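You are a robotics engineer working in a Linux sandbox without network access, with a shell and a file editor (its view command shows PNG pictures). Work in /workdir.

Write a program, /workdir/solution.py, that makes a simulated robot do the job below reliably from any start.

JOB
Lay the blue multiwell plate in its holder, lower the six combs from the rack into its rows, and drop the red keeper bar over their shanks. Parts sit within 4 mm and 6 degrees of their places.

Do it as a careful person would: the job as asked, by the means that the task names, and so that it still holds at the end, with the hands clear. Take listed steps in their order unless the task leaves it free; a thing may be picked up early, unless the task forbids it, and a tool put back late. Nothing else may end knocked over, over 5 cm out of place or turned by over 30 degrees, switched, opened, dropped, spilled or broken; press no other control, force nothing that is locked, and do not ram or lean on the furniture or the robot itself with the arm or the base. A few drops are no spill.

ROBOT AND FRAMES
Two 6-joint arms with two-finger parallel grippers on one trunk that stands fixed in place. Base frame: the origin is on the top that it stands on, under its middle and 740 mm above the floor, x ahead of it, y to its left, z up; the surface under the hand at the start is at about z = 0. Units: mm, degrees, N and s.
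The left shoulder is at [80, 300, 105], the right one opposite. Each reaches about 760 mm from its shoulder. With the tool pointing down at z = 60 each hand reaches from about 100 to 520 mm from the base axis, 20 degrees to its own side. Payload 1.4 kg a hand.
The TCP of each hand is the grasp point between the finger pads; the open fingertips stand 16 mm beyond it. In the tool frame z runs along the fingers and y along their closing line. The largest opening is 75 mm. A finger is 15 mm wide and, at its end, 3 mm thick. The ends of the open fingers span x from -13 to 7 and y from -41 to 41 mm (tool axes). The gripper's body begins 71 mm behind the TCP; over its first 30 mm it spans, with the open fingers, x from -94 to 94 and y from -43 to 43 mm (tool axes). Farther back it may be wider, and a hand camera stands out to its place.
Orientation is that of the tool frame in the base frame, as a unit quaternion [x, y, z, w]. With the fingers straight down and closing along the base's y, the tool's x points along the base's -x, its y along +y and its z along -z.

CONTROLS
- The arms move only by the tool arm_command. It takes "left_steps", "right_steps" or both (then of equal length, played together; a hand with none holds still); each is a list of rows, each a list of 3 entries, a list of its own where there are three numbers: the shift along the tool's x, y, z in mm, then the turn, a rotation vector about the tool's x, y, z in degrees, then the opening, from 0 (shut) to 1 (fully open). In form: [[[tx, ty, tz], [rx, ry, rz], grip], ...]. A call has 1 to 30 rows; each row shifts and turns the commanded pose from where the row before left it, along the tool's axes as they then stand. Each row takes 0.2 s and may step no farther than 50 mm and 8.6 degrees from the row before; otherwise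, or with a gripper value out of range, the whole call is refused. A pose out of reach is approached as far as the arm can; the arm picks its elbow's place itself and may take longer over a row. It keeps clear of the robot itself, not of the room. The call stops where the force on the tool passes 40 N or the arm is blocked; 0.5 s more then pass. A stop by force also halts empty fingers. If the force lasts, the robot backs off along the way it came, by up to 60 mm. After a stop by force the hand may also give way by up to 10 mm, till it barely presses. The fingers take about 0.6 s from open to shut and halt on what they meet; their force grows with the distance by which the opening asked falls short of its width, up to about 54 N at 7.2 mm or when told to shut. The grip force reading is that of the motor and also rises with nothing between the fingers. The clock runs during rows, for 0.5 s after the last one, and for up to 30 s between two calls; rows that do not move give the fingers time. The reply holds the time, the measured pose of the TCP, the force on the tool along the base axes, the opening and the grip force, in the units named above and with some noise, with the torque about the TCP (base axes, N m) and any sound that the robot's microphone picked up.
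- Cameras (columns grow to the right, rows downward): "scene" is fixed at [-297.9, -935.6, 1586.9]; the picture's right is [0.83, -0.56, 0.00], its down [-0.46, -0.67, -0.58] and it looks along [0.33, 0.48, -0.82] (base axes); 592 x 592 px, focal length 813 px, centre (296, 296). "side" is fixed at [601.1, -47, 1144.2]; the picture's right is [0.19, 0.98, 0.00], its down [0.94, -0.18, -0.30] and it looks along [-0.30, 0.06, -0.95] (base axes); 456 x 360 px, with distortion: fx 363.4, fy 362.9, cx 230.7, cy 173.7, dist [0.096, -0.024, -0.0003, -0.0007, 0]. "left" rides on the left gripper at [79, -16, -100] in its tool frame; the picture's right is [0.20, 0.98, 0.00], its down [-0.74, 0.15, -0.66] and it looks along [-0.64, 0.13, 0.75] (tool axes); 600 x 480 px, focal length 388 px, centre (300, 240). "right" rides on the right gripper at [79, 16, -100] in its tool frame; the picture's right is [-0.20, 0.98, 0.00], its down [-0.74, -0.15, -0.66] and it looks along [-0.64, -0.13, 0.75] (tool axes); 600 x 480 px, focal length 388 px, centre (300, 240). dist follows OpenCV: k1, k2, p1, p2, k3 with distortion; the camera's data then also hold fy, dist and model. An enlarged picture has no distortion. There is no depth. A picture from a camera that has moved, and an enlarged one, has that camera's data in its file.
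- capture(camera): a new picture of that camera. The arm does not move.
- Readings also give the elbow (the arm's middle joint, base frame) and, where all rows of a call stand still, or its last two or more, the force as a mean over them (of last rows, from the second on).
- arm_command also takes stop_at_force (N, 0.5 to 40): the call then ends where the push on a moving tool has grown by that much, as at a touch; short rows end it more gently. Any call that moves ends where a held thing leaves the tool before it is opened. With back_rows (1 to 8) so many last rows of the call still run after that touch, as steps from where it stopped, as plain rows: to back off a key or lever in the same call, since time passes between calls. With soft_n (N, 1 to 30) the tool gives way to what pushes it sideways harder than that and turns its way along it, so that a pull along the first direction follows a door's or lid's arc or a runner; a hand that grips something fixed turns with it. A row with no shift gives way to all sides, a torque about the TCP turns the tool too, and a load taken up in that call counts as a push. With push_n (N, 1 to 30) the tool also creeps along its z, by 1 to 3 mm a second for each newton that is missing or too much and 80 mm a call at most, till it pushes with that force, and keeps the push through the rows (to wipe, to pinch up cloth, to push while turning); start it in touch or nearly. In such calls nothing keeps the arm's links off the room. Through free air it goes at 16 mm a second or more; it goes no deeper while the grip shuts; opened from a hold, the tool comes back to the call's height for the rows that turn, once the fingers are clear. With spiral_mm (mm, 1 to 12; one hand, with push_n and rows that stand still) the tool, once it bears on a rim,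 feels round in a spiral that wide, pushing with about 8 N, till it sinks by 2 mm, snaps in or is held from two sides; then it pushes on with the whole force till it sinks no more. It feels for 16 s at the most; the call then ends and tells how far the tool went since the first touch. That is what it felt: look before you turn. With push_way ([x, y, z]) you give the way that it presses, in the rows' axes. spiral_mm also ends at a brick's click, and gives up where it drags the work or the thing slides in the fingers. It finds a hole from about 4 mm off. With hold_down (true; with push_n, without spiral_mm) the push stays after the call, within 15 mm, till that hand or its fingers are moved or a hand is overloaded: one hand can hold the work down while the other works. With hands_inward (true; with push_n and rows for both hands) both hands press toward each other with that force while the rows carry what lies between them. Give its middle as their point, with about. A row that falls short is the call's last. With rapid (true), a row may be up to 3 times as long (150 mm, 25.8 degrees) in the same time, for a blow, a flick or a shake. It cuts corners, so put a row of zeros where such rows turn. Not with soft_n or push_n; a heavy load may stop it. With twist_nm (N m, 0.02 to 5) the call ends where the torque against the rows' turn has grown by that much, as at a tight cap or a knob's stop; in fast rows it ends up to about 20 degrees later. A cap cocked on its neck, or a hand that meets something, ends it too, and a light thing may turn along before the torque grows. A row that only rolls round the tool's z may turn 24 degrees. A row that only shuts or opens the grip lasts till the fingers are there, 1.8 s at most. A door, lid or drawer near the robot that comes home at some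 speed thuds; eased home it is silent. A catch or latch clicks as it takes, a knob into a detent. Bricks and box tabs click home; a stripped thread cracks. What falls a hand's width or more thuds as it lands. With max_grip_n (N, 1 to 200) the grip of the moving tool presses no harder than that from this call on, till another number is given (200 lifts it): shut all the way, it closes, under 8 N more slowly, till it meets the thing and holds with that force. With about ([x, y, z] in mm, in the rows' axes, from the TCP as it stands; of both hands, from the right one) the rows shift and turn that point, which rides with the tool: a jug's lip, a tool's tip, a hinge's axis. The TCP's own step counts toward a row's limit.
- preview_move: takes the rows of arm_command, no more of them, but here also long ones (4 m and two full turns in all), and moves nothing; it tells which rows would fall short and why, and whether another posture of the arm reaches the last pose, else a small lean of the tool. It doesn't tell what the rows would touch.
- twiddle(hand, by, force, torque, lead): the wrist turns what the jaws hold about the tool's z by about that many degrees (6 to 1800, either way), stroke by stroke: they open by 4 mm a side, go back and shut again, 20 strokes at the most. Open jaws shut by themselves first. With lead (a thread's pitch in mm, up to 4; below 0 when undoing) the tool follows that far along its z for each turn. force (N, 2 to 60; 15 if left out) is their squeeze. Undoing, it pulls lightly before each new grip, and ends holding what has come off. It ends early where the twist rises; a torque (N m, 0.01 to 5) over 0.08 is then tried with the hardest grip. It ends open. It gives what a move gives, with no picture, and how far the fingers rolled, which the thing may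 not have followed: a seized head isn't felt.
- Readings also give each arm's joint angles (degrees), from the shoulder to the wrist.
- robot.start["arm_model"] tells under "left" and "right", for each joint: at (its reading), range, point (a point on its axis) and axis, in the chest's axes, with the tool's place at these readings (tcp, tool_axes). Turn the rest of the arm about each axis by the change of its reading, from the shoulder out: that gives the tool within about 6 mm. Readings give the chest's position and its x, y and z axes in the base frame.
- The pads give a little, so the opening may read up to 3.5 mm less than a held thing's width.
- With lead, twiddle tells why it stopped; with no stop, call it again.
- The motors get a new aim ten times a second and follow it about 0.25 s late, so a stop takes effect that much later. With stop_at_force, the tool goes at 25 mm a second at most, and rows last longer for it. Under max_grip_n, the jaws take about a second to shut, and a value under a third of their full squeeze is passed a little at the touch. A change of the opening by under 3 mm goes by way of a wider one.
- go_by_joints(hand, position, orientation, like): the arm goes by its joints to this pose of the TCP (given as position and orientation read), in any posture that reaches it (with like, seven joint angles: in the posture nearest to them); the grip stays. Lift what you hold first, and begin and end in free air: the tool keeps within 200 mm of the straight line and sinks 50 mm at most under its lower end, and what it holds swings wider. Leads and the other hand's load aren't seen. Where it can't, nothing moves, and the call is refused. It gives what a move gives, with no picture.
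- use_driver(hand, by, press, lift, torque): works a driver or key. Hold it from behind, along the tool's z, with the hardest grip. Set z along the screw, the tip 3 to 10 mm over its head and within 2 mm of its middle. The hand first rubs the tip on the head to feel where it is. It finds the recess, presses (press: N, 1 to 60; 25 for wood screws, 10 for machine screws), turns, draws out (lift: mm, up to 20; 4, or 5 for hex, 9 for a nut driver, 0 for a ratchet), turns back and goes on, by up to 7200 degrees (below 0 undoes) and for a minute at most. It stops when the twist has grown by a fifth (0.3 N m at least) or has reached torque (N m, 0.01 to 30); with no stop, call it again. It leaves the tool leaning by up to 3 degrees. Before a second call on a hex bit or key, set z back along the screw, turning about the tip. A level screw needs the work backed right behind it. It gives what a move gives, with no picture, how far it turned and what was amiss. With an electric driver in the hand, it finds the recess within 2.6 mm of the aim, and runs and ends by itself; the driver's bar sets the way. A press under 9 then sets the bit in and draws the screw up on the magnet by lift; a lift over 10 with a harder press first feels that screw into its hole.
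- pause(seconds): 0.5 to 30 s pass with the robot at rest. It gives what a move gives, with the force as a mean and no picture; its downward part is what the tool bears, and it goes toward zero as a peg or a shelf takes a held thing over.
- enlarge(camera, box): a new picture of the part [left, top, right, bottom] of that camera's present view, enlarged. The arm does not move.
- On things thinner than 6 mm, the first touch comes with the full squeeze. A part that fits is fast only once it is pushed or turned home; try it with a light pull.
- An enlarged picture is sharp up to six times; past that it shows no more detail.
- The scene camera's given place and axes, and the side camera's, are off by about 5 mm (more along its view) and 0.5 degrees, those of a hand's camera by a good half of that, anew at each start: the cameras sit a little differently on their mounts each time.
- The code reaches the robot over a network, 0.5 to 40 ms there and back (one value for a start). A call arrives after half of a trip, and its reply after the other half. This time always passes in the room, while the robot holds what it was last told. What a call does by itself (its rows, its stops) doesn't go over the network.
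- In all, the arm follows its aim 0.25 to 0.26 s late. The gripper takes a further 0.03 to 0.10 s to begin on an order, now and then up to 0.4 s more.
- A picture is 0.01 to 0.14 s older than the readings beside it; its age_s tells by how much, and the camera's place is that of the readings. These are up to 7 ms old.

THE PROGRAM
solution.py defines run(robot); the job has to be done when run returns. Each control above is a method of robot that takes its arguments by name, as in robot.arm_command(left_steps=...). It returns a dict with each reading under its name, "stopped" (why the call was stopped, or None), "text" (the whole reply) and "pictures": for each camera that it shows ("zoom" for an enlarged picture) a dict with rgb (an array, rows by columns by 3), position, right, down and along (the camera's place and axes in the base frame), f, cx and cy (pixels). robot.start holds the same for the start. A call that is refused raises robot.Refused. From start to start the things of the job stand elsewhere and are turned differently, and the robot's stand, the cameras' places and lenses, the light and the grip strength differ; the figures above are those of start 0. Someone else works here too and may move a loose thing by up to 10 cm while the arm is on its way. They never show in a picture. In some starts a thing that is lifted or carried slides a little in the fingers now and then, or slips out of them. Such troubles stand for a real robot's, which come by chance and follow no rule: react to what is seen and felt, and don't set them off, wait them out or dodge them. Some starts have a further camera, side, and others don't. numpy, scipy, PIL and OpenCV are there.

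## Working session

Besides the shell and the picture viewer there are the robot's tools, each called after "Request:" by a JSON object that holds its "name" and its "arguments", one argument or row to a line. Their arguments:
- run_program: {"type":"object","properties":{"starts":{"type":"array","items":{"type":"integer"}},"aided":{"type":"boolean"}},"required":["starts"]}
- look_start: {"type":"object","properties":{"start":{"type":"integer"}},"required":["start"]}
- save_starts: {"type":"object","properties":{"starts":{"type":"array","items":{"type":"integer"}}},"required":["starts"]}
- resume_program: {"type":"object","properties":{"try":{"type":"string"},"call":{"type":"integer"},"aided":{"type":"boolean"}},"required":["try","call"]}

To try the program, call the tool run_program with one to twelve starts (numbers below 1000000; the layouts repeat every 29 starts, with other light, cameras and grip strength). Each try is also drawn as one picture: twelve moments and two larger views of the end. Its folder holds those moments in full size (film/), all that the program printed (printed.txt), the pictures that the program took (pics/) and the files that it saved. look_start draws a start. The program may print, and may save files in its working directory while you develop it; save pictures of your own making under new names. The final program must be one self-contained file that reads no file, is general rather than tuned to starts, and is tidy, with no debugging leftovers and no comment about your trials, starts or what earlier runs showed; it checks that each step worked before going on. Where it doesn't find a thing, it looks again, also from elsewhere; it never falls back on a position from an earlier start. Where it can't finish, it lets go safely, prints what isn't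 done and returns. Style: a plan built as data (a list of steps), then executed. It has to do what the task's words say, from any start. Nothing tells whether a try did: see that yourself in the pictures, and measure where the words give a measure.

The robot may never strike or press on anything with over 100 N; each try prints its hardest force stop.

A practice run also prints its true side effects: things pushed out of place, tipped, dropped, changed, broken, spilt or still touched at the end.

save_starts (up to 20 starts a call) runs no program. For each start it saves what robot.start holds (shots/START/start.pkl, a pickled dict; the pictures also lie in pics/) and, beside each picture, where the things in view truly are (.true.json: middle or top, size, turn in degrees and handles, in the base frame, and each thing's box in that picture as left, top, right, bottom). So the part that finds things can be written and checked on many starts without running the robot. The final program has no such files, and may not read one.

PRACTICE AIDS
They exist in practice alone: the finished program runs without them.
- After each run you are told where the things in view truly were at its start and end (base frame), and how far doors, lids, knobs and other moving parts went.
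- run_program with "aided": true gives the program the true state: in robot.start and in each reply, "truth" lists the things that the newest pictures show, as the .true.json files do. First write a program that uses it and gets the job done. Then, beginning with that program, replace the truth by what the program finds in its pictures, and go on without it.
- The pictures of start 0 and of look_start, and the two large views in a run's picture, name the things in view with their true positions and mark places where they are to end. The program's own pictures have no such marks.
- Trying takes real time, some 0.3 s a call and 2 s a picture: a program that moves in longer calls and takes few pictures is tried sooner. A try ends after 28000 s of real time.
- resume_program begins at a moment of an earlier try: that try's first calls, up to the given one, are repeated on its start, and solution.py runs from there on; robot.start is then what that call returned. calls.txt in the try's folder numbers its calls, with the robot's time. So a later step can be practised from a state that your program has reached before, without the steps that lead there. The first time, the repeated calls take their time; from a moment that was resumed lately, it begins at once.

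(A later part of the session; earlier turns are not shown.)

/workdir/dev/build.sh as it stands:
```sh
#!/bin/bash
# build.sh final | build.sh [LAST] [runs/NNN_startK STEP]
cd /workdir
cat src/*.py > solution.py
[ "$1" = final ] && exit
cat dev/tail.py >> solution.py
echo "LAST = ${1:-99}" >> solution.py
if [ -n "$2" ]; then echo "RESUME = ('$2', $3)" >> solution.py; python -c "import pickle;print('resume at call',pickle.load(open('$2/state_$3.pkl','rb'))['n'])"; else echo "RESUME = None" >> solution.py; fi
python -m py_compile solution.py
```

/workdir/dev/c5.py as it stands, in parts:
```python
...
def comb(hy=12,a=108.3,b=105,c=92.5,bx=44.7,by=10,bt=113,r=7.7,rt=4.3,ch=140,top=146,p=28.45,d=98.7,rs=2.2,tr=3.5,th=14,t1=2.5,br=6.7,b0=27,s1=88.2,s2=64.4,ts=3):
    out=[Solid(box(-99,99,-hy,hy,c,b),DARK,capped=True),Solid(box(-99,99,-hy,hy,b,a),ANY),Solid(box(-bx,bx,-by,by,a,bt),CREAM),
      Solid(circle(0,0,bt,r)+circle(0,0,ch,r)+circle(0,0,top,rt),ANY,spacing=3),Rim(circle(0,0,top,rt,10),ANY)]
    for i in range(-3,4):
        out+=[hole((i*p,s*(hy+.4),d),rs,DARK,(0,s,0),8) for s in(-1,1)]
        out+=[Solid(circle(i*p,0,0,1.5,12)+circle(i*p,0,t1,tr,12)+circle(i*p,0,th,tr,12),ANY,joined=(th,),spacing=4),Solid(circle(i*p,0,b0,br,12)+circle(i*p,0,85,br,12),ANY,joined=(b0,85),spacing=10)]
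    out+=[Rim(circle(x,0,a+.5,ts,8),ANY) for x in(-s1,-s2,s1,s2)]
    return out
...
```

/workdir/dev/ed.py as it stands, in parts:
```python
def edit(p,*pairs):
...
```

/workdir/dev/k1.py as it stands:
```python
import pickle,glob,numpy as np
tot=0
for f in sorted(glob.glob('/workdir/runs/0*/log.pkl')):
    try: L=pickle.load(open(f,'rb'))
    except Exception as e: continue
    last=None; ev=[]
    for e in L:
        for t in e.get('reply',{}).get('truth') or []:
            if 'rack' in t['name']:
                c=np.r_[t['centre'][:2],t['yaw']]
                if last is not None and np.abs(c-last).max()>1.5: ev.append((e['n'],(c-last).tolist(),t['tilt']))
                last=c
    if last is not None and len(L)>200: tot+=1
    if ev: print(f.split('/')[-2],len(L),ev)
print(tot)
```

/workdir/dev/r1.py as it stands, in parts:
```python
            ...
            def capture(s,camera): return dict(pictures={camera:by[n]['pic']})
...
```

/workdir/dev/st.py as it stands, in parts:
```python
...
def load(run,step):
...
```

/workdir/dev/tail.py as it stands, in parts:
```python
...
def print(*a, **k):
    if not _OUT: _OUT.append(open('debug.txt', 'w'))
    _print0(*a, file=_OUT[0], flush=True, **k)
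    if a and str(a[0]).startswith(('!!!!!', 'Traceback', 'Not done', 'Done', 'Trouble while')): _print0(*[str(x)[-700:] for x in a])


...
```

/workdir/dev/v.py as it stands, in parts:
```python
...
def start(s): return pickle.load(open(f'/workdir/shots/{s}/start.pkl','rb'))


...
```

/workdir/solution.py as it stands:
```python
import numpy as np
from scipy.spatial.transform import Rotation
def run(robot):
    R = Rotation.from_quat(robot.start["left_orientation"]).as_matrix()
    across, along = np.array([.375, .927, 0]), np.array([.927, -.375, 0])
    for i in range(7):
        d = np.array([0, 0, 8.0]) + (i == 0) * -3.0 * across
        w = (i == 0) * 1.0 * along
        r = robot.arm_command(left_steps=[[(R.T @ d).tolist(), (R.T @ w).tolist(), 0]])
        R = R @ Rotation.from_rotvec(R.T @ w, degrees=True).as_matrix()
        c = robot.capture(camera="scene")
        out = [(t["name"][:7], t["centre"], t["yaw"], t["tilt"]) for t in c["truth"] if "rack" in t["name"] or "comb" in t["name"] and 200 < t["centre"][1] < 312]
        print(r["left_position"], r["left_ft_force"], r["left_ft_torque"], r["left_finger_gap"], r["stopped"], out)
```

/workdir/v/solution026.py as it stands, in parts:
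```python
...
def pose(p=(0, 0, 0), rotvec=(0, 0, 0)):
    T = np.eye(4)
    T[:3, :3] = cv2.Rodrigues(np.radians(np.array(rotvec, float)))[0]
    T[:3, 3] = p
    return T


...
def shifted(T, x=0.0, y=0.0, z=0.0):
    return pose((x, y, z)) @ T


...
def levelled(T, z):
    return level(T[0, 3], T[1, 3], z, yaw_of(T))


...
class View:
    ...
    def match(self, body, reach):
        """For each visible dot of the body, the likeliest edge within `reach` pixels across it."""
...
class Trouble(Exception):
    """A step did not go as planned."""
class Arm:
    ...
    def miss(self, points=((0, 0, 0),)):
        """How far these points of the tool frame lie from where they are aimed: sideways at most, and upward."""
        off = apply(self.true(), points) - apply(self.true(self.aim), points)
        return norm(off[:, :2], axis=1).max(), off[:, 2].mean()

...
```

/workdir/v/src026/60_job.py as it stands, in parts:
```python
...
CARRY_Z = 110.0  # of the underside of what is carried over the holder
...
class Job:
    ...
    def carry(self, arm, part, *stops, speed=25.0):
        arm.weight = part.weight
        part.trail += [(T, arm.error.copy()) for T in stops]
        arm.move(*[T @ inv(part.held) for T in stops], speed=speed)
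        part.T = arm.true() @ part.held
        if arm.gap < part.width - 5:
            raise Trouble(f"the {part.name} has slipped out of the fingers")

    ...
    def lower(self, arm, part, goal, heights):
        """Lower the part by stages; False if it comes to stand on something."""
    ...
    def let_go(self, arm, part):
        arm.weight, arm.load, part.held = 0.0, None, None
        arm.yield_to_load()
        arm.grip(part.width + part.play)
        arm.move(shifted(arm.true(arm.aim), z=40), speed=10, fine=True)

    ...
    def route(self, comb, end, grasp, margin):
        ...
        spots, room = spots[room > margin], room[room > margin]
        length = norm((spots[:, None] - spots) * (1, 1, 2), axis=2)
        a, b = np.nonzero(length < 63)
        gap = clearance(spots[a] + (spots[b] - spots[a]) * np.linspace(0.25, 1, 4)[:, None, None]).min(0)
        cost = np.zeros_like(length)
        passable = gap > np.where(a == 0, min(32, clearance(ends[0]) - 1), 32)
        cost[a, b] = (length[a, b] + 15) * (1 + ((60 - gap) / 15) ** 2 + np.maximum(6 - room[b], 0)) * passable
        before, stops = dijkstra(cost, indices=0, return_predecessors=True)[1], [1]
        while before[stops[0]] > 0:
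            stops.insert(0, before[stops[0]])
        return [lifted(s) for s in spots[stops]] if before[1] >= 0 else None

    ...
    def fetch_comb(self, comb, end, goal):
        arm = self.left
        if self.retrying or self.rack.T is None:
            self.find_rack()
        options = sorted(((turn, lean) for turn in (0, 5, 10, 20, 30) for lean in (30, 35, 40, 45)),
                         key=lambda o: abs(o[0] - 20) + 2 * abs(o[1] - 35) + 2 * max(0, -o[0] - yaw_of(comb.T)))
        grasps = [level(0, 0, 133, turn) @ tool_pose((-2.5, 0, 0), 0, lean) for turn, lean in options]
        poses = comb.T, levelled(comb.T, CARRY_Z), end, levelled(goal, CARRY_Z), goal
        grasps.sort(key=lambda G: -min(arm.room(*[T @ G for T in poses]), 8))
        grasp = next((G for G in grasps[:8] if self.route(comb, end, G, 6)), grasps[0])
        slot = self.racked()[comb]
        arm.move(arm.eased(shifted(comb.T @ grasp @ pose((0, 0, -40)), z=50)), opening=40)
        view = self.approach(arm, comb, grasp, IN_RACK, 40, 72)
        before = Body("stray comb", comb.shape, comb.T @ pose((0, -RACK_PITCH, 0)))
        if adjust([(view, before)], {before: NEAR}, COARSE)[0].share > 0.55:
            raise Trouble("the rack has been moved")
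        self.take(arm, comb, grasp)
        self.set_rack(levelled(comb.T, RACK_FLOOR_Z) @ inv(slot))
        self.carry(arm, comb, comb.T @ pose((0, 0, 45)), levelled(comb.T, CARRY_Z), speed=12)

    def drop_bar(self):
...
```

Request:
{"name": "resume_program", "arguments": {
  "try": "runs/026_start213",
  "call": 170,
  "aided": true
}}

```text
start 213: the program ran to its end; ended at 233 s after 14 calls; force stops 0; side effects: load comb is still touched; picture: runs/031_start213/film.png
truly, at the start (base frame, mm): blue multiwell plate middle [301.0, -364.0, 44.0], turned -102.0 degrees; slim pipette comb middle [243.0, 178.0, 81.0], turned -22.0 degrees; slim pipette comb middle [260.0, 216.0, 81.0], turned -22.0 degrees; slim pipette comb middle [274.0, 256.0, 81.0], turned -22.0 degrees; slim pipette comb middle [288.0, 291.0, 81.0], turned -22.0 degrees; slim pipette comb middle [305.0, 331.0, 81.0], turned -22.0 degrees; slim pipette comb middle [322.0, 372.0, 81.0], turned -22.0 degrees; keeper bar middle [333.0, -550.0, 7.0], turned -48.0 degrees; rest block middle [301.0, -364.0, 17.0], turned -102.0 degrees; six-row rack middle [282.0, 273.0, 23.0], turned -22.0 degrees; plate case middle [588.0, 353.0, 43.0], turned -92.0 degrees; leaflet middle [553.0, -111.0, 142.0], turned -97.0 degrees; tube case middle [588.0, -497.0, 43.0], turned -89.0 degrees
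truly, at the end (base frame, mm): blue multiwell plate middle [259.0, -73.0, 86.0], turned -90.0 degrees; slim pipette comb middle [335.0, -73.0, 79.0], turned -89.0 degrees; slim pipette comb middle [305.0, -74.0, 79.0], turned -90.0 degrees; slim pipette comb middle [275.0, -73.0, 79.0], turned -90.0 degrees; slim pipette comb middle [259.0, 287.0, 86.0], turned -19.0 degrees; slim pipette comb middle [277.0, 330.0, 81.0], turned -19.0 degrees; slim pipette comb middle [291.0, 369.0, 81.0], turned -19.0 degrees; keeper bar middle [333.0, -550.0, 7.0], turned -48.0 degrees; six-row rack middle [256.0, 269.0, 23.0], turned -19.0 degrees; rest block middle [301.0, -364.0, 17.0], turned -102.0 degrees; plate case middle [588.0, 353.0, 43.0], turned -92.0 degrees; leaflet middle [553.0, -111.0, 142.0], turned -97.0 degrees
[287.4, 288.1, 142.9] [-0.2, 4.9, -8.5] [-0.55, -0.09, -0.2] 15.3 None [('slim pi', [288.0, 291.0, 81.0], -22.0, 2), ('six-row', [282.0, 273.0, 23.0], -22.0, 0)]
[287.0, 288.1, 143.4] [2.3, 1.6, -10.6] [-0.25, -0.3, 0.02] 15.3 None [('slim pi', [288.0, 291.0, 81.0], -22.0, 2), ('six-row', [281.0, 273.0, 23.0], -22.0, 0)]
[282.7, 287.7, 146.2] [2.2, 2.0, -12.6] [-0.41, -0.36, 0.02] 15.3 None [('slim pi', [285.0, 290.0, 84.0], -21.0, 3), ('six-row', [279.0, 272.0, 23.0], -21.0, 0)]
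[277.8, 287.6, 148.6] [1.7, 2.3, -18.0] [-0.51, -0.35, 0.13] 15.3 None [('slim pi', [280.0, 289.0, 86.0], -21.0, 3), ('six-row', [276.0, 271.0, 23.0], -21.0, 0)]
[271.9, 286.2, 149.1] [1.6, 2.2, -17.3] [-0.19, -0.13, 0.11] 15.3 None [('slim pi', [274.0, 288.0, 86.0], -21.0, 3), ('six-row', [270.0, 270.0, 23.0], -21.0, 0)]
[265.7, 285.7, 149.6] [1.0, 0.8, -21.0] [-0.18, -0.17, 0.11] 15.2 None [('slim pi', [267.0, 287.0, 86.0], -20.0, 3), ('six-row', [263.0, 269.0, 23.0], -20.0, 0)]
[257.9, 285.8, 150.2] [2.9, 0.3, -23.3] [-0.19, -0.16, 0.16] 15.2 None [('slim pi', [259.0, 287.0, 86.0], -19.0, 3), ('six-row', [256.0, 269.0, 23.0], -19.0, 0)]
```

```bash
cd /workdir && cp v/solution026.py solution.py && python - <<'E'
import re,glob,numpy as np
rows=[];lag=[]
for f in sorted(glob.glob('runs/02[245]*/debug.txt')):
    last=None; step=0; grip=False
    for l in open(f):
        m=re.match(r'===== step (\d+)',l)
        if m: step=int(m[1]); last=None; done=False; grip=False
        if not 3<=step<=8 or done: continue
        m=re.match(r'\s+comb \d \[(\S+) (\S+) (\S+) \| (\S+) (\S+) (\S+)\] truth off \[(.*?)\] yaw (\S+) tilt (\d+)',l)
        if m and float(m[3])<15: last=(float(m[4]),int(m[9]))
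        m=re.match(r'\s*\d+ t=\S+ l at \[(.*?)\] miss \[(.*?)\] gap (\S+)',l)
        if m and float(m[3])<20:
            if not grip: grip=True; rows.append(last)
            else: lag.append([float(x) for x in m[2].split()]); done=True
rows=np.array([r for r in rows if r]); lag=np.array(lag)
for t in np.unique(rows[:,1]):
    a=np.abs(rows[rows[:,1]==t,0]); print('true tilt',t,'n',len(a),'|est| pct',np.percentile(a,[0,10,50,90,100]).round(1))
print('lag z',np.percentile(lag[:,2],[0,5,50,95,100]),'x',np.percentile(lag[:,0],[0,50,100]),'y',np.percentile(lag[:,1],[0,50,100]))
E
cat dev/ed.py
```

```text
true tilt 0.0 n 5 |est| pct [0.1 0.3 0.6 0.9 1. ]
true tilt 1.0 n 3 |est| pct [0.8 0.8 0.9 1.1 1.1]
true tilt 2.0 n 113 |est| pct [0.1 0.5 0.9 1.7 2.3]
lag z [-1.4 -0.3  1.1  3.   4.4] x [-6.3 -3.2  0. ] y [-3.3  0.9  4.4]
def edit(p,*pairs):
    p='/workdir/src/'+p; s=open(p).read()
    for a,b in pairs:
        if isinstance(a,tuple):
            i=s.index(a[0]); j=s.index(a[1],i); s=s[:i]+b+s[j:]
        else:
            assert s.count(a)==1,(s.count(a),a); s=s.replace(a,b)
    open(p,'w').write(s)
```

```bash
cd /workdir && python - <<'E'
import re,glob,pickle,numpy as np
rows=[]
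for f in sorted(glob.glob('runs/02[125]*/debug.txt')+glob.glob('runs/019*/debug.txt')):
    try: L={e['n']:e for e in pickle.load(open(f.replace('debug.txt','log.pkl'),'rb'))}
    except Exception: continue
    last=None; step=0; done=True; tag=None
    for l in open(f):
        m=re.match(r'===== step (\d+)',l)
        if m: step=int(m[1]); last=None; done=False
        if not 3<=step<=8 or done: continue
        m=re.match(r'\s+fit (\d+)_left:',l)
        if m: tag=int(m[1])
        m=re.match(r'\s+comb \d \[(\S+) (\S+) (\S+) \| (\S+) (\S+) (\S+)\] truth off',l)
        if m and float(m[3])<15: last=([float(x) for x in m.groups()],tag)
        m=re.match(r'\s*\d+ t=\S+ l at \[(.*?)\] miss \[(.*?)\] gap (\S+)',l)
        if m and float(m[3])<20 and last:
            done=True; v,tag=last; tr=L[tag]['reply'].get('truth') or []
            r=[t for t in tr if 'rack' in t['name']]; c=[t for t in tr if 'comb' in t['name']]
            if not r or not c: continue
            c=min(c,key=lambda t:np.hypot(t['centre'][0]-v[0],t['centre'][1]-v[1])); r=r[0]
            a=np.radians(r['yaw']); d=np.subtract(c['centre'],r['centre'])[:2]@[-np.sin(a),np.cos(a)]
            rows.append((d-42*(step-5.5),v[3],c['tilt']))
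rows=np.array(rows)
for lo,hi in ((-9,-1),(-1,1),(1,9)):
    s=rows[(rows[:,0]>lo)&(rows[:,0]<=hi)]
    print('true offset',lo,hi,'n',len(s),'est roll pct',np.percentile(s[:,1],[0,5,25,50,75,95,100]).round(1))
E
```

```text
true offset -9 -1 n 19 est roll pct [0.6 0.6 1.3 1.7 1.9 2.1 2.2]
true offset -1 1 n 5 est roll pct [-0.1  0.   0.6  0.7  0.8  1.   1. ]
true offset 1 9 n 152 est roll pct [-1.8 -1.7 -1.2 -0.9 -0.7 -0.3 -0.1]
```

```bash
cd /workdir/dev && python - <<'E'
from ed import edit
edit('60_job.py',
("""        self.carry(arm, comb, comb.T @ pose((0, 0, 45)), levelled(comb.T, CARRY_Z), speed=12)
""",
"""        self.draw_out(arm, comb)

    def draw_out(self, arm, comb):
        \"\"\"Lift the comb out of the rack. A leaning comb wedges there: stand it upright, and rock it if it sticks.\"\"\"
        foot = levelled(comb.T, RACK_FLOOR_Z)
        for lean in (0, 2, -2):
            stand = foot @ pose(rotvec=(lean, 0, 0))
            self.carry(arm, comb, stand, shifted(stand, z=20), speed=8)
            if arm.miss()[1] > -10:
                self.carry(arm, comb, shifted(foot, z=45), levelled(foot, CARRY_Z), speed=12)
                return
        self.lower(arm, comb, foot, (0,))
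        self.let_go(arm, comb)
        raise Trouble(f"{comb.name} is wedged in the rack")
"""),
("while before[stops[0]] > 0:", "while before[stops[0]] >= 0:"))
E
cd /workdir && dev/build.sh && awk 'length>120' src/*.py
```

```text
(no output)
```

Request:
{"name": "run_program", "arguments": {
  "starts": [213,203,225,209,66,45,21,27],
  "aided": true
}}

```text
start 213: the program ran to its end; ended at 428 s after 312 calls; force stops 0; side effects: none; picture: runs/032_start213/film.png
truly, at the start (base frame, mm): blue multiwell plate middle [301.0, -364.0, 44.0], turned -102.0 degrees; slim pipette comb middle [243.0, 178.0, 81.0], turned -22.0 degrees; slim pipette comb middle [260.0, 216.0, 81.0], turned -22.0 degrees; slim pipette comb middle [274.0, 256.0, 81.0], turned -22.0 degrees; slim pipette comb middle [288.0, 291.0, 81.0], turned -22.0 degrees; slim pipette comb middle [305.0, 331.0, 81.0], turned -22.0 degrees; slim pipette comb middle [322.0, 372.0, 81.0], turned -22.0 degrees; keeper bar middle [333.0, -550.0, 7.0], turned -48.0 degrees; rest block middle [301.0, -364.0, 17.0], turned -102.0 degrees; six-row rack middle [282.0, 273.0, 23.0], turned -22.0 degrees; plate case middle [588.0, 353.0, 43.0], turned -92.0 degrees; leaflet middle [553.0, -111.0, 142.0], turned -97.0 degrees; tube case middle [588.0, -497.0, 43.0], turned -89.0 degrees
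truly, at the end (base frame, mm): blue multiwell plate middle [259.0, -72.0, 86.0], turned -90.0 degrees; slim pipette comb middle [335.0, -73.0, 79.0], turned -90.0 degrees; slim pipette comb middle [305.0, -73.0, 79.0], turned -90.0 degrees; slim pipette comb middle [275.0, -73.0, 79.0], turned -90.0 degrees; slim pipette comb middle [245.0, -73.0, 79.0], turned -90.0 degrees; slim pipette comb middle [214.0, -73.0, 79.0], turned -90.0 degrees; slim pipette comb middle [184.0, -72.0, 79.0], turned -90.0 degrees; keeper bar middle [259.0, -72.0, 127.0], turned -90.0 degrees; rest block middle [301.0, -364.0, 17.0], turned -102.0 degrees; six-row rack middle [282.0, 273.0, 23.0], turned -22.0 degrees; leaflet middle [553.0, -111.0, 142.0], turned -97.0 degrees
Done: plate, six combs and keeper bar are in place.

start 203: the program ran to its end; ended at 493 s after 343 calls; force stops 0; side effects: none; picture: runs/032_start203/film.png
truly, at the start (base frame, mm): blue multiwell plate middle [284.0, -337.0, 44.0], turned -52.0 degrees; slim pipette comb middle [426.0, 188.0, 81.0], turned 2.0 degrees; slim pipette comb middle [424.0, 230.0, 81.0], turned 2.0 degrees; slim pipette comb middle [422.0, 272.0, 81.0], turned 2.0 degrees; slim pipette comb middle [421.0, 314.0, 81.0], turned 2.0 degrees; slim pipette comb middle [419.0, 356.0, 81.0], turned 2.0 degrees; slim pipette comb middle [417.0, 398.0, 81.0], turned 2.0 degrees; keeper bar middle [235.0, -504.0, 7.0], turned 66.0 degrees; six-row rack middle [422.0, 291.0, 23.0], turned 2.0 degrees; rest block middle [284.0, -337.0, 17.0], turned -52.0 degrees; tube case middle [638.0, -447.0, 43.0], turned -89.0 degrees; plate case middle [638.0, 403.0, 43.0], turned -91.0 degrees; leaflet middle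 [645.0, 13.0, 142.0], turned -88.0 degrees
truly, at the end (base frame, mm): blue multiwell plate middle [309.0, -23.0, 86.0], turned -90.0 degrees; slim pipette comb middle [386.0, -23.0, 79.0], turned -90.0 degrees; slim pipette comb middle [355.0, -23.0, 79.0], turned -90.0 degrees; slim pipette comb middle [325.0, -23.0, 79.0], turned -90.0 degrees; slim pipette comb middle [294.0, -23.0, 79.0], turned -90.0 degrees; slim pipette comb middle [264.0, -23.0, 79.0], turned -90.0 degrees; slim pipette comb middle [234.0, -23.0, 79.0], turned -90.0 degrees; keeper bar middle [310.0, -23.0, 127.0], turned 90.0 degrees; rest block middle [284.0, -337.0, 17.0], turned -52.0 degrees; six-row rack middle [422.0, 291.0, 23.0], turned 2.0 degrees
!!!!! step 5 call 131: the comb 3 has slipped out of the fingers
!!!!! step 5 call 150: the held thing left the tool
Done: plate, six combs and keeper bar are in place.

start 225: the program ran to its end; ended at 433 s after 311 calls; force stops 0; side effects: none; picture: runs/032_start225/film.png
truly, at the start (base frame, mm): blue multiwell plate middle [279.0, -315.0, 44.0], turned -111.0 degrees; slim pipette comb middle [258.0, 173.0, 81.0], turned 2.0 degrees; slim pipette comb middle [256.0, 215.0, 81.0], turned 2.0 degrees; slim pipette comb middle [256.0, 254.0, 81.0], turned 2.0 degrees; slim pipette comb middle [254.0, 295.0, 81.0], turned 2.0 degrees; slim pipette comb middle [253.0, 341.0, 81.0], turned 2.0 degrees; slim pipette comb middle [252.0, 383.0, 81.0], turned 2.0 degrees; keeper bar middle [294.0, -563.0, 7.0], turned -142.0 degrees; rest block middle [279.0, -315.0, 17.0], turned -111.0 degrees; six-row rack middle [255.0, 276.0, 23.0], turned 2.0 degrees; plate case middle [588.0, 353.0, 43.0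], turned -92.0 degrees; leaflet middle [541.0, -119.0, 142.0], turned -96.0 degrees; tube case middle [588.0, -497.0, 43.0], turned -89.0 degrees
truly, at the end (base frame, mm): blue multiwell plate middle [259.0, -73.0, 86.0], turned -90.0 degrees; slim pipette comb middle [335.0, -74.0, 79.0], turned -90.0 degrees; slim pipette comb middle [305.0, -74.0, 79.0], turned -90.0 degrees; slim pipette comb middle [275.0, -73.0, 79.0], turned -90.0 degrees; slim pipette comb middle [245.0, -73.0, 79.0], turned -90.0 degrees; slim pipette comb middle [214.0, -73.0, 79.0], turned -90.0 degrees; slim pipette comb middle [184.0, -73.0, 79.0], turned -90.0 degrees; keeper bar middle [259.0, -73.0, 127.0], turned -90.0 degrees; rest block middle [279.0, -315.0, 17.0], turned -111.0 degrees; six-row rack middle [255.0, 276.0, 23.0], turned 2.0 degrees; leaflet middle [541.0, -119.0, 142.0], turned -96.0 degrees
Done: plate, six combs and keeper bar are in place.

start 209: the program ran to its end; ended at 433 s after 310 calls; force stops 0; side effects: none; picture: runs/032_start209/film.png
truly, at the start (base frame, mm): blue multiwell plate middle [251.0, -346.0, 44.0], turned -73.0 degrees; slim pipette comb middle [313.0, 134.0, 81.0], turned -16.0 degrees; slim pipette comb middle [325.0, 174.0, 81.0], turned -16.0 degrees; slim pipette comb middle [336.0, 212.0, 81.0], turned -16.0 degrees; slim pipette comb middle [348.0, 255.0, 81.0], turned -16.0 degrees; slim pipette comb middle [360.0, 295.0, 81.0], turned -16.0 degrees; slim pipette comb middle [370.0, 332.0, 81.0], turned -16.0 degrees; keeper bar middle [289.0, -554.0, 7.0], turned -155.0 degrees; six-row rack middle [342.0, 233.0, 23.0], turned -16.0 degrees; rest block middle [251.0, -346.0, 17.0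], turned -73.0 degrees; leaflet middle [585.0, -75.0, 142.0], turned -93.0 degrees; tube case middle [588.0, -497.0, 43.0], turned -89.0 degrees; plate case middle [588.0, 353.0, 43.0], turned -91.0 degrees
truly, at the end (base frame, mm): blue multiwell plate middle [258.0, -73.0, 86.0], turned -90.0 degrees; slim pipette comb middle [335.0, -73.0, 79.0], turned -90.0 degrees; slim pipette comb middle [304.0, -74.0, 79.0], turned -90.0 degrees; slim pipette comb middle [273.0, -74.0, 79.0], turned -90.0 degrees; slim pipette comb middle [243.0, -74.0, 79.0], turned -90.0 degrees; slim pipette comb middle [213.0, -74.0, 79.0], turned -90.0 degrees; slim pipette comb middle [182.0, -74.0, 79.0], turned -90.0 degrees; keeper bar middle [259.0, -74.0, 127.0], turned -90.0 degrees; rest block middle [251.0, -346.0, 17.0], turned -73.0 degrees; six-row rack middle [342.0, 233.0, 23.0], turned -16.0 degrees
Done: plate, six combs and keeper bar are in place.

start 66: the program ran to its end; ended at 442 s after 308 calls; force stops 0; side effects: none; picture: runs/032_start66/film.png
truly, at the start (base frame, mm): blue multiwell plate middle [339.0, -284.0, 44.0], turned -100.0 degrees; slim pipette comb middle [398.0, 186.0, 81.0], turned 0.0 degrees; slim pipette comb middle [398.0, 228.0, 81.0], turned 0.0 degrees; slim pipette comb middle [399.0, 270.0, 81.0], turned 0.0 degrees; slim pipette comb middle [399.0, 312.0, 81.0], turned 0.0 degrees; slim pipette comb middle [399.0, 354.0, 81.0], turned 0.0 degrees; slim pipette comb middle [400.0, 396.0, 81.0], turned 0.0 degrees; keeper bar middle [445.0, -477.0, 7.0], turned -41.0 degrees; rest block middle [339.0, -284.0, 17.0], turned -100.0 degrees; six-row rack middle [399.0, 289.0, 23.0], turned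 0.0 degrees; leaflet middle [586.0, -71.0, 142.0], turned -95.0 degrees; tube case middle [638.0, -447.0, 43.0], turned -89.0 degrees; plate case middle [638.0, 403.0, 43.0], turned -91.0 degrees
truly, at the end (base frame, mm): blue multiwell plate middle [309.0, -22.0, 86.0], turned -90.0 degrees; slim pipette comb middle [386.0, -22.0, 79.0], turned -90.0 degrees; slim pipette comb middle [355.0, -23.0, 79.0], turned -90.0 degrees; slim pipette comb middle [325.0, -23.0, 79.0], turned -90.0 degrees; slim pipette comb middle [294.0, -23.0, 79.0], turned -90.0 degrees; slim pipette comb middle [264.0, -23.0, 79.0], turned -90.0 degrees; slim pipette comb middle [233.0, -23.0, 79.0], turned -90.0 degrees; keeper bar middle [310.0, -22.0, 127.0], turned -90.0 degrees; rest block middle [339.0, -284.0, 17.0], turned -100.0 degrees; six-row rack middle [399.0, 289.0, 23.0], turned 0.0 degrees; leaflet middle [586.0, -71.0, 142.0], turned -95.0 degrees
Done: plate, six combs and keeper bar are in place.

start 45: the program ran to its end; ended at 503 s after 357 calls; force stops 0; side effects: none; picture: runs/032_start45/film.png
truly, at the start (base frame, mm): blue multiwell plate middle [320.0, -317.0, 44.0], turned -91.0 degrees; slim pipette comb middle [243.0, 189.0, 81.0], turned -16.0 degrees; slim pipette comb middle [255.0, 229.0, 81.0], turned -16.0 degrees; slim pipette comb middle [268.0, 273.0, 81.0], turned -16.0 degrees; slim pipette comb middle [280.0, 313.0, 81.0], turned -16.0 degrees; slim pipette comb middle [289.0, 350.0, 81.0], turned -16.0 degrees; slim pipette comb middle [302.0, 391.0, 81.0], turned -16.0 degrees; keeper bar middle [228.0, -549.0, 7.0], turned -156.0 degrees; six-row rack middle [273.0, 292.0, 23.0], turned -16.0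 degrees; rest block middle [320.0, -317.0, 17.0], turned -91.0 degrees; tube case middle [588.0, -497.0, 43.0], turned -89.0 degrees; leaflet middle [569.0, -48.0, 142.0], turned -84.0 degrees; plate case middle [588.0, 353.0, 43.0], turned -92.0 degrees
truly, at the end (base frame, mm): blue multiwell plate middle [259.0, -73.0, 86.0], turned -90.0 degrees; slim pipette comb middle [336.0, -74.0, 79.0], turned -90.0 degrees; slim pipette comb middle [305.0, -74.0, 79.0], turned -90.0 degrees; slim pipette comb middle [274.0, -74.0, 79.0], turned -90.0 degrees; slim pipette comb middle [244.0, -74.0, 79.0], turned -90.0 degrees; slim pipette comb middle [213.0, -74.0, 79.0], turned -90.0 degrees; slim pipette comb middle [184.0, -74.0, 79.0], turned -90.0 degrees; keeper bar middle [260.0, -74.0, 127.0], turned -89.0 degrees; rest block middle [320.0, -317.0, 17.0], turned -91.0 degrees; six-row rack middle [273.0, 292.0, 23.0], turned -16.0 degrees
!!!!! step 8 call 247: the held thing left the tool
!!!!! step 9 call 303: the held thing left the tool
Done: plate, six combs and keeper bar are in place.

start 21: the program ran to its end; ended at 492 s after 325 calls; force stops 0; side effects: none; picture: runs/032_start21/film.png
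truly, at the start (base frame, mm): blue multiwell plate middle [353.0, -320.0, 44.0], turned -109.0 degrees; slim pipette comb middle [366.0, 203.0, 81.0], turned -3.0 degrees; slim pipette comb middle [368.0, 245.0, 81.0], turned -3.0 degrees; slim pipette comb middle [370.0, 287.0, 81.0], turned -3.0 degrees; slim pipette comb middle [372.0, 329.0, 81.0], turned -3.0 degrees; slim pipette comb middle [374.0, 371.0, 81.0], turned -3.0 degrees; slim pipette comb middle [376.0, 412.0, 81.0], turned -3.0 degrees; keeper bar middle [409.0, -505.0, 7.0], turned 134.0 degrees; rest block middle [353.0, -320.0, 17.0], turned -109.0 degrees; six-row rack middle [371.0, 306.0, 23.0], turned -3.0 degrees; tube case middle [588.0, -447.0, 43.0], turned -89.0 degrees; leaflet middle [598.0, -40.0, 142.0], turned -90.0 degrees; plate case middle [588.0, 403.0, 43.0], turned -92.0 degrees
truly, at the end (base frame, mm): blue multiwell plate middle [258.0, -23.0, 86.0], turned -90.0 degrees; slim pipette comb middle [335.0, -23.0, 79.0], turned -90.0 degrees; slim pipette comb middle [305.0, -23.0, 79.0], turned -90.0 degrees; slim pipette comb middle [274.0, -24.0, 79.0], turned -90.0 degrees; slim pipette comb middle [244.0, -24.0, 79.0], turned -90.0 degrees; slim pipette comb middle [213.0, -23.0, 79.0], turned -90.0 degrees; slim pipette comb middle [183.0, -23.0, 79.0], turned -90.0 degrees; keeper bar middle [258.0, -23.0, 127.0], turned 90.0 degrees; rest block middle [353.0, -320.0, 17.0], turned -109.0 degrees; six-row rack middle [371.0, 306.0, 23.0], turned -3.0 degrees
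!!!!! step 5 call 131: the comb 3 has slipped out of the fingers
Done: plate, six combs and keeper bar are in place.

start 27: the program ran to its end; ended at 486 s after 330 calls; force stops 0; side effects: none; picture: runs/032_start27/film.png
truly, at the start (base frame, mm): blue multiwell plate middle [375.0, -332.0, 44.0], turned -87.0 degrees; slim pipette comb middle [362.0, 145.0, 81.0], turned 12.0 degrees; slim pipette comb middle [353.0, 186.0, 81.0], turned 12.0 degrees; slim pipette comb middle [345.0, 228.0, 81.0], turned 12.0 degrees; slim pipette comb middle [336.0, 269.0, 81.0], turned 12.0 degrees; slim pipette comb middle [327.0, 310.0, 81.0], turned 12.0 degrees; slim pipette comb middle [319.0, 351.0, 81.0], turned 12.0 degrees; keeper bar middle [332.0, -533.0, 7.0], turned -139.0 degrees; rest block middle [375.0, -332.0, 17.0], turned -87.0 degrees; six-row rack middle [341.0, 246.0, 23.0], turned 12.0 degrees; plate case middle [588.0, 353.0, 43.0], turned -91.0 degrees; tube case middle [588.0, -497.0, 43.0], turned -88.0 degrees; leaflet middle [594.0, -17.0, 142.0], turned -91.0 degrees
truly, at the end (base frame, mm): blue multiwell plate middle [259.0, -73.0, 86.0], turned -90.0 degrees; slim pipette comb middle [336.0, -73.0, 79.0], turned -90.0 degrees; slim pipette comb middle [305.0, -74.0, 79.0], turned -90.0 degrees; slim pipette comb middle [275.0, -74.0, 79.0], turned -90.0 degrees; slim pipette comb middle [245.0, -73.0, 79.0], turned -90.0 degrees; slim pipette comb middle [214.0, -74.0, 79.0], turned -90.0 degrees; slim pipette comb middle [184.0, -73.0, 79.0], turned -90.0 degrees; keeper bar middle [259.0, -73.0, 127.0], turned -90.0 degrees; rest block middle [375.0, -332.0, 17.0], turned -87.0 degrees; six-row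 rack middle [341.0, 246.0, 23.0], turned 12.0 degrees
!!!!! step 5 call 124: the held thing left the tool
!!!!! step 8 call 246: the comb 6 has slipped out of the fingers
Done: plate, six combs and keeper bar are in place.
```

```bash
cd /workdir && python - <<'E'
import re,glob,numpy as np
lag=[]
for f in sorted(glob.glob('runs/032*/debug.txt')):
    step=0; k=0
    for l in open(f):
        m=re.match(r'===== step (\d+)',l)
        if m: step=int(m[1]); k=0
        if not 3<=step<=8: continue
        m=re.match(r'\s*\d+ t=\S+ l at \[(.*?)\] miss \[(.*?)\] gap (\S+) F \[(.*?)\]',l)
        if m and 11<float(m[3])<20:
            k+=1
            if k==2: lag.append([float(x) for x in m[2].split()]+[float(m[4].split(',')[2])])
lag=np.array(lag); print(len(lag),'lag z',np.percentile(lag[:,2],[0,5,50,95,100]),'Fz',np.percentile(lag[:,6],[0,5,50,95,100]))
E
python dev/k1.py; dev/build.sh 6 runs/032_start213 6; sed -i 's/for lean in (0, 2, -2):/for lean in (3.5, 0, -2):/' solution.py
```

```text
54 lag z [-2.7   -1.435  0.3    4.235  9.1  ] Fz [-5.7   -4.9   -3.    -1.065  0.1  ]
016_start32 111 [(2, [-50.0, -65.0, -16.0], 0)]
93
resume at call 161
```

Request:
{"name": "resume_program", "arguments": {
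  "try": "runs/032_start213",
  "call": 161,
  "aided": true
}}

```text
start 213: the program ran to its end; ended at 269 s after 41 calls; force stops 0; side effects: none; picture: runs/033_start213/film.png
truly, at the start (base frame, mm): blue multiwell plate middle [301.0, -364.0, 44.0], turned -102.0 degrees; slim pipette comb middle [243.0, 178.0, 81.0], turned -22.0 degrees; slim pipette comb middle [260.0, 216.0, 81.0], turned -22.0 degrees; slim pipette comb middle [274.0, 256.0, 81.0], turned -22.0 degrees; slim pipette comb middle [288.0, 291.0, 81.0], turned -22.0 degrees; slim pipette comb middle [305.0, 331.0, 81.0], turned -22.0 degrees; slim pipette comb middle [322.0, 372.0, 81.0], turned -22.0 degrees; keeper bar middle [333.0, -550.0, 7.0], turned -48.0 degrees; rest block middle [301.0, -364.0, 17.0], turned -102.0 degrees; six-row rack middle [282.0, 273.0, 23.0], turned -22.0 degrees; plate case middle [588.0, 353.0, 43.0], turned -92.0 degrees; leaflet middle [553.0, -111.0, 142.0], turned -97.0 degrees; tube case middle [588.0, -497.0, 43.0], turned -89.0 degrees
truly, at the end (base frame, mm): blue multiwell plate middle [259.0, -72.0, 86.0], turned -90.0 degrees; slim pipette comb middle [335.0, -73.0, 79.0], turned -90.0 degrees; slim pipette comb middle [305.0, -73.0, 79.0], turned -90.0 degrees; slim pipette comb middle [274.0, -73.0, 79.0], turned -90.0 degrees; slim pipette comb middle [245.0, -72.0, 79.0], turned -90.0 degrees; slim pipette comb middle [304.0, 331.0, 81.0], turned -22.0 degrees; slim pipette comb middle [321.0, 372.0, 81.0], turned -22.0 degrees; keeper bar middle [333.0, -550.0, 7.0], turned -48.0 degrees; rest block middle [301.0, -364.0, 17.0], turned -102.0 degrees; leaflet middle [553.0, -111.0, 142.0],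 turned -97.0 degrees; six-row rack middle [281.0, 273.0, 23.0], turned -22.0 degrees
Done: plate, six combs and keeper bar are in place.
```

```bash
cd /workdir && d=$(ls -d runs/033*); grep -E "^ *[0-9]+ t=|!!!|====" $d/debug.txt | cut -c1-170 | head -24
```

```text
===== step 6 lower comb 4 into its row (after call 161)
162 t=217.9 l at [268.  297.6 224.3] miss [ 1.2 -1.4  0.5  0.1 -0.4 -0.1] gap 40.2 F [0.3, -0.8, 0.2]  
163 t=219.1 l at [247.4 297.8 199. ] miss [-1.1 -1.7 -1.   0.1  0.1 -0.2] gap 40.2 F [0.6, 1.2, 0.5]  
165 t=221.7 l at [276.7 286.7 162.1] miss [-1.8 -1.5 -0.5 -0.1 -0.1 -0.2] gap 40.2 F [-0.2, -0.1, -0.7]  
166 t=222.6 l at [278.3 287.4 160.5] miss [-0.2 -0.9 -2.  -0.   0.2 -0.2] gap 40.2 F [-1.1, -0.6, 1.1]  
168 t=224.5 l at [277.7 288.5 161.2] miss [ 0.  -0.5 -1.4 -0.   0.4 -0. ] gap 40.2 F [-0.5, -1.3, -0.1]  
169 t=225.9 l at [285.8 289.7 142. ] miss [1.1 0.5 1.1 0.1 0.2 0. ] gap 40.2 F [-0.6, 0.4, -0.3]  
170 t=227.4 l at [286.3 289.7 142. ] miss [ 1.6  0.5  1.1  0.1  0.1 -0. ] gap 15.1 F [-0.8, -0.1, 0.8]  
171 t=229.0 l at [284.6 286.1 159.6] miss [-0.7 -1.4 -2.2  0.1  1.1  0.4] gap 15.2 F [2.4, 1.1, -2.8]  
172 t=231.3 l at [284.9 293.6 243.6] miss [-3.5 -1.5 -0.4  0.1  0.   0.3] gap 15.2 F [-1.6, 0.2, -3.6]  
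174 t=238.8 l at [219.4 -67.7 247.5] miss [-2.1  1.4  3.5 -0.3 -0.1  0.2] gap 15.2 F [-2.2, 1.5, -5.1]  
178 t=243.6 l at [242.8 -65.5 241.6] miss [-3.2  3.5  4.8  0.2 -0.2  0.3] gap 15.2 F [-1.6, 2.1, -4.1]  
179 t=244.5 l at [244.8 -68.1 237.5] miss [-1.2  0.9  0.7  0.4  0.2  0.1] gap 15.2 F [-1.2, 1.6, -3.8]  
180 t=245.5 l at [247.1 -70.3 236.3] miss [ 1.1 -1.3 -0.5 -0.1 -0.1 -0.1] gap 15.2 F [0.0, -0.4, -1.8]  
181 t=246.4 l at [246.7 -70.1 235.3] miss [ 0.7 -1.1 -1.5  0.1 -0.1 -0.2] gap 15.2 F [0.3, -1.0, -1.6]  
182 t=247.3 l at [246.2 -68.9 235.3] miss [ 0.3  0.2 -1.5  0.2  0.  -0.2] gap 15.2 F [0.3, -0.4, -2.0]  
186 t=251.8 l at [246.9 -68.8 235.8] miss [ 0.8  0.2 -0.9 -0.1 -0.2 -0.2] gap 15.2 F [0.1, -1.0, -1.7]  
187 t=252.8 l at [246.1 -68.8 236.3] miss [ 0.   0.2 -0.4 -0.2  0.2 -0.2] gap 15.2 F [-0.8, 0.9, -4.1]  
191 t=257.9 l at [245.3 -68.9 207.1] miss [-0.7  0.1 -0.6 -0.   0.4  0. ] gap 15.2 F [-0.1, -2.4, -1.2]  
192 t=259.7 l at [244.8 -69.3 174.8] miss [-1.3 -0.3  0.   0.1  0.4  0. ] gap 15.2 F [-1.9, 2.7, -4.6]  
193 t=261.4 l at [245.6 -69.1 140. ] miss [-0.4 -0.1  0.3  0.2  0.6  0.1] gap 15.2 F [0.7, -0.7, -1.5]  
194 t=262.5 l at [246.2 -70.4 144. ] miss [ 0.2 -1.4  5.3 -1.  -0.   0.1] gap 15.1 F [-2.8, 0.9, 2.4]  
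197 t=263.8 l at [245.9 -70.7 144.3] miss [-0.3 -0.2  0.3 -0.1  0.1 -0. ] gap 15.1 F [-0.7, 0.4, 1.1]  
198 t=265.1 l at [246.5 -72.1 143.8] miss [ 0.3 -1.6 -0.2 -0.6  0.2 -0.1] gap 23.1 F [-0.2, -1.5, -0.1]  
```

```bash
cd /workdir && dev/build.sh 6 runs/032_start213 6 && sed -i 's/for lean in (0, 2, -2):/for lean in (2, 0, -2):/; s/if arm.miss()\[1\] > -10:/if arm.miss()[1] > -10 and self.retrying:/' solution.py
```

```text
resume at call 161
```

Request:
{"name": "resume_program", "arguments": {
  "try": "runs/032_start213",
  "call": 161,
  "aided": true
}}

```text
start 213: the program ran to its end; ended at 302 s after 60 calls; force stops 0; side effects: none; picture: runs/034_start213/film.png
truly, at the start (base frame, mm): blue multiwell plate middle [301.0, -364.0, 44.0], turned -102.0 degrees; slim pipette comb middle [243.0, 178.0, 81.0], turned -22.0 degrees; slim pipette comb middle [260.0, 216.0, 81.0], turned -22.0 degrees; slim pipette comb middle [274.0, 256.0, 81.0], turned -22.0 degrees; slim pipette comb middle [288.0, 291.0, 81.0], turned -22.0 degrees; slim pipette comb middle [305.0, 331.0, 81.0], turned -22.0 degrees; slim pipette comb middle [322.0, 372.0, 81.0], turned -22.0 degrees; keeper bar middle [333.0, -550.0, 7.0], turned -48.0 degrees; rest block middle [301.0, -364.0, 17.0], turned -102.0 degrees; six-row rack middle [282.0, 273.0, 23.0], turned -22.0 degrees; plate case middle [588.0, 353.0, 43.0], turned -92.0 degrees; leaflet middle [553.0, -111.0, 142.0], turned -97.0 degrees; tube case middle [588.0, -497.0, 43.0], turned -89.0 degrees
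truly, at the end (base frame, mm): blue multiwell plate middle [259.0, -72.0, 86.0], turned -90.0 degrees; slim pipette comb middle [335.0, -73.0, 79.0], turned -90.0 degrees; slim pipette comb middle [305.0, -73.0, 79.0], turned -90.0 degrees; slim pipette comb middle [274.0, -73.0, 79.0], turned -90.0 degrees; slim pipette comb middle [245.0, -72.0, 79.0], turned -90.0 degrees; slim pipette comb middle [305.0, 331.0, 81.0], turned -22.0 degrees; slim pipette comb middle [322.0, 373.0, 81.0], turned -22.0 degrees; keeper bar middle [333.0, -550.0, 7.0], turned -48.0 degrees; rest block middle [301.0, -364.0, 17.0], turned -102.0 degrees; leaflet middle [553.0, -111.0, 142.0], turned -97.0 degrees; six-row rack middle [282.0, 273.0, 23.0], turned -22.0 degrees
!!!!! step 6 call 180: comb 4 is wedged in the rack
Done: plate, six combs and keeper bar are in place.
```

```bash
cd /workdir && d=$(ls -d runs/034*); grep -E "^ *[0-9]+ t=|!!!|====" $d/debug.txt | cut -c1-170 | sed -n 7,32p
```

```text
169 t=224.8 l at [278.  288.  161.6] miss [ 0.5 -0.3 -0.9 -0.  -0.   0.2] gap 40.2 F [-0.2, 0.1, -0.3]  
170 t=226.2 l at [285.1 287.7 142.4] miss [ 0.5 -0.8  1.6 -0.1  0.1  0.3] gap 40.2 F [-0.3, -0.5, 0.5]  
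171 t=227.1 l at [285.  288.  139.7] miss [ 0.4 -0.5 -1.1  0.3  0.2 -0.1] gap 40.2 F [0.7, 0.1, -0.2]  
172 t=228.7 l at [284.9 288.5 139.7] miss [ 0.3 -0.  -1.1  0.4  0.2 -0. ] gap 15.2 F [-0.2, 0.2, 0.1]  
173 t=230.2 l at [282.7 289.4 159.6] miss [-2.7 -0.4 -0.2  0.3  0.2  0.2] gap 15.2 F [0.3, -0.7, -3.0]  
174 t=232.1 l at [284.9 292.9 161.3] miss [-2.2 -1.2  1.4 -0.  -0.   0.2] gap 15.2 F [-0.3, 0.4, -3.3]  
175 t=234.0 l at [287.8 296.6 160.6] miss [-1.1 -1.8  0.8  0.1 -0.   0. ] gap 15.2 F [-1.0, 0.4, -3.1]  
176 t=235.3 l at [285.2 292.5 141.6] miss [-1.9 -1.6  1.7 -0.1  0.6 -0.1] gap 15.2 F [0.2, 0.0, -1.8]  
177 t=236.5 l at [286.5 293.4 139.8] miss [-0.7 -0.7  0.9  0.  -0.1 -0. ] gap 15.2 F [0.3, -0.4, 2.8]  
178 t=237.4 l at [286.4 292.7 139.7] miss [-0.1 -0.7 -0.1 -0.1  0.1 -0. ] gap 15.2 F [-0.8, 0.1, 1.9]  
179 t=238.9 l at [286.4 292.4 139.6] miss [-0.1 -1.  -0.2 -0.1  0.1 -0.1] gap 23.2 F [-0.3, 0.4, 0.7]  
180 t=240.6 l at [286.5 292.9 178.9] miss [ 0.  -0.5 -0.9 -0.1 -0.1 -0. ] gap 23.2 F [-0.1, 0.4, -0.5]  
!!!!! step 6 call 180: comb 4 is wedged in the rack
181 t=242.2 l at [286.  292.3 223.7] miss [-0.5 -0.6 -1.3  0.   0.1 -0.1] gap 23.2 F [-0.1, 0.2, 0.6]  
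182 t=245.8 l at [124.1  89.  227.8] miss [ 2.2 -1.7  1.8 -0.6 -0.2  0.1] gap 75.0 F [1.1, -0.2, -0.2]  
183 t=246.7 r at [ 135.7 -229.5  204.9] miss [ 1.1 -0.1 -1.1  0.1 -0.   0.1] gap 75.0 F [-0.4, 0.0, -0.4]  
===== step 6 lower comb 4 into its row (after call 183)
186 t=250.5 l at [181.2 284.9 216.6] miss [ 1.9 -1.4  1.6  0.1 -0.5  0.2] gap 75.0 F [0.4, -1.2, 0.9]  
188 t=257.4 l at [265.5 292.8 221.9] miss [-2.5 -3.2 -1.9  0.   0.3 -0.1] gap 40.0 F [-1.1, -0.8, -2.3]  
189 t=258.5 l at [249.4 293.7 199.7] miss [-0.3 -2.9 -0.3 -0.   0.2 -0.2] gap 40.0 F [0.3, -0.3, 1.8]  
191 t=261.1 l at [280.1 295.9 164.3] miss [-1.6 -2.5  1.4  0.3 -0.   0.2] gap 40.0 F [-0.2, 0.3, 1.2]  
192 t=262.0 l at [281.4 298.5 163.5] miss [-0.3  0.1  0.6  0.2 -0.1  0.3] gap 40.0 F [0.4, 0.4, 0.7]  
194 t=263.7 l at [281.5 298.4 163.6] miss [ 0.4  0.1  0.8  0.2 -0.1 -0. ] gap 40.0 F [-0.9, 0.5, 0.3]  
195 t=265.1 l at [287.8 299.1 141.7] miss [-0.1  1.1  0.7  0.2  0.  -0. ] gap 40.0 F [-0.4, -1.0, 0.6]  
196 t=266.8 l at [288.  298.5 140.9] miss [ 0.1  0.5 -0.1 -0.3 -0.1  0. ] gap 15.1 F [-0.7, 0.1, 2.2]  
197 t=268.5 l at [283.9 292.5 161.9] miss [-1.8 -0.2  1.1  0.   0.2 -0. ] gap 15.1 F [0.8, 0.3, -2.9]  
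```

```bash
cd /workdir && cat > solution.py <<'E'
import numpy as np
from scipy.spatial.transform import Rotation
def run(robot):
    R = Rotation.from_quat(robot.start["left_orientation"]).as_matrix()
    across, along, up = np.array([.375, .927, 0]), np.array([.927, -.375, 0]), np.array([0, 0, 1.0])
    for moves in ([(8 * up, 0)] * 3, [(-7 * up + 1.5 * across, -0.67)] * 3 + [(7 * up, 0)] * 3, [(12 * up, 0)] * 4):
        rows = []
        for d, w in moves:
            rows.append([(R.T @ d).tolist(), (R.T @ (w * along)).tolist(), 0])
            R = R @ Rotation.from_rotvec(R.T @ (w * along), degrees=True).as_matrix()
        r = robot.arm_command(left_steps=rows + [[[0, 0, 0], [0, 0, 0], 0]])
        c = robot.capture(camera="scene")
        out = [(t["name"][:7], t["centre"], t["yaw"], t["tilt"]) for t in c["truth"] if "rack" in t["name"] or "comb" in t["name"] and 200 < t["centre"][1] < 312]
        print(r["left_position"], r["left_ft_force"], r["left_finger_gap"], r["stopped"], out)
E
```

```text
(no output)
```

Request:
{"name": "resume_program", "arguments": {
  "try": "runs/026_start213",
  "call": 170,
  "aided": true
}}

```text
start 213: the program ran to its end; ended at 233 s after 6 calls; force stops 0; side effects: load comb is still touched; picture: runs/035_start213/film.png
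truly, at the start (base frame, mm): blue multiwell plate middle [301.0, -364.0, 44.0], turned -102.0 degrees; slim pipette comb middle [243.0, 178.0, 81.0], turned -22.0 degrees; slim pipette comb middle [260.0, 216.0, 81.0], turned -22.0 degrees; slim pipette comb middle [274.0, 256.0, 81.0], turned -22.0 degrees; slim pipette comb middle [288.0, 291.0, 81.0], turned -22.0 degrees; slim pipette comb middle [305.0, 331.0, 81.0], turned -22.0 degrees; slim pipette comb middle [322.0, 372.0, 81.0], turned -22.0 degrees; keeper bar middle [333.0, -550.0, 7.0], turned -48.0 degrees; rest block middle [301.0, -364.0, 17.0], turned -102.0 degrees; six-row rack middle [282.0, 273.0, 23.0], turned -22.0 degrees; plate case middle [588.0, 353.0, 43.0], turned -92.0 degrees; leaflet middle [553.0, -111.0, 142.0], turned -97.0 degrees; tube case middle [588.0, -497.0, 43.0], turned -89.0 degrees
truly, at the end (base frame, mm): blue multiwell plate middle [259.0, -73.0, 86.0], turned -90.0 degrees; slim pipette comb middle [335.0, -73.0, 79.0], turned -89.0 degrees; slim pipette comb middle [305.0, -74.0, 79.0], turned -90.0 degrees; slim pipette comb middle [275.0, -73.0, 79.0], turned -90.0 degrees; slim pipette comb middle [283.0, 293.0, 144.0], turned -21.0 degrees; slim pipette comb middle [305.0, 331.0, 81.0], turned -22.0 degrees; slim pipette comb middle [322.0, 373.0, 81.0], turned -22.0 degrees; keeper bar middle [333.0, -550.0, 7.0], turned -48.0 degrees; six-row rack middle [282.0, 273.0, 23.0], turned -22.0 degrees; rest block middle [301.0, -364.0, 17.0], turned -102.0 degrees; plate case middle [588.0, 353.0, 43.0], turned -92.0 degrees; leaflet middle [553.0, -111.0, 142.0], turned -97.0 degrees
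[284.8, 288.5, 158.7] [-1.2, 0.2, -2.7] 15.1 None [('slim pi', [285.0, 291.0, 97.0], -22.0, 2), ('six-row', [282.0, 273.0, 23.0], -22.0, 0)]
[286.2, 292.7, 158.4] [-1.2, -0.4, -3.5] 15.1 None [('slim pi', [287.0, 292.0, 97.0], -22.0, 1), ('six-row', [282.0, 273.0, 23.0], -22.0, 0)]
[283.2, 293.2, 205.9] [-0.5, -1.0, -4.5] 15.1 None [('slim pi', [283.0, 293.0, 144.0], -21.0, 0), ('six-row', [282.0, 273.0, 23.0], -22.0, 0)]
```

```bash
cd /workdir && dev/build.sh final && python -m py_compile solution.py && awk 'length>120' solution.py; mkdir -p v/src036 && cp src/*.py v/src036/ && cp solution.py v/solution036.py; diff v/solution026.py solution.py; grep -n -i "truth\|pickle\|open(" solution.py; md5sum solution.py
```

```text
1061c1061
<         while before[stops[0]] > 0:
---
>         while before[stops[0]] >= 0:
1179c1179,1192
<         self.carry(arm, comb, comb.T @ pose((0, 0, 45)), levelled(comb.T, CARRY_Z), speed=12)
---
>         self.draw_out(arm, comb)
> 
>     def draw_out(self, arm, comb):
>         """Lift the comb out of the rack. A leaning comb wedges there: stand it upright, and rock it if it sticks."""
>         foot = levelled(comb.T, RACK_FLOOR_Z)
>         for lean in (0, 2, -2):
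>             stand = foot @ pose(rotvec=(lean, 0, 0))
>             self.carry(arm, comb, stand, shifted(stand, z=20), speed=8)
>             if arm.miss()[1] > -10:
>                 self.carry(arm, comb, shifted(foot, z=45), levelled(foot, CARRY_Z), speed=12)
>                 return
>         self.lower(arm, comb, foot, (0,))
>         self.let_go(arm, comb)
>         raise Trouble(f"{comb.name} is wedged in the rack")
6ccab5d00b4d7ef91b9132dfa482ab01  solution.py
```

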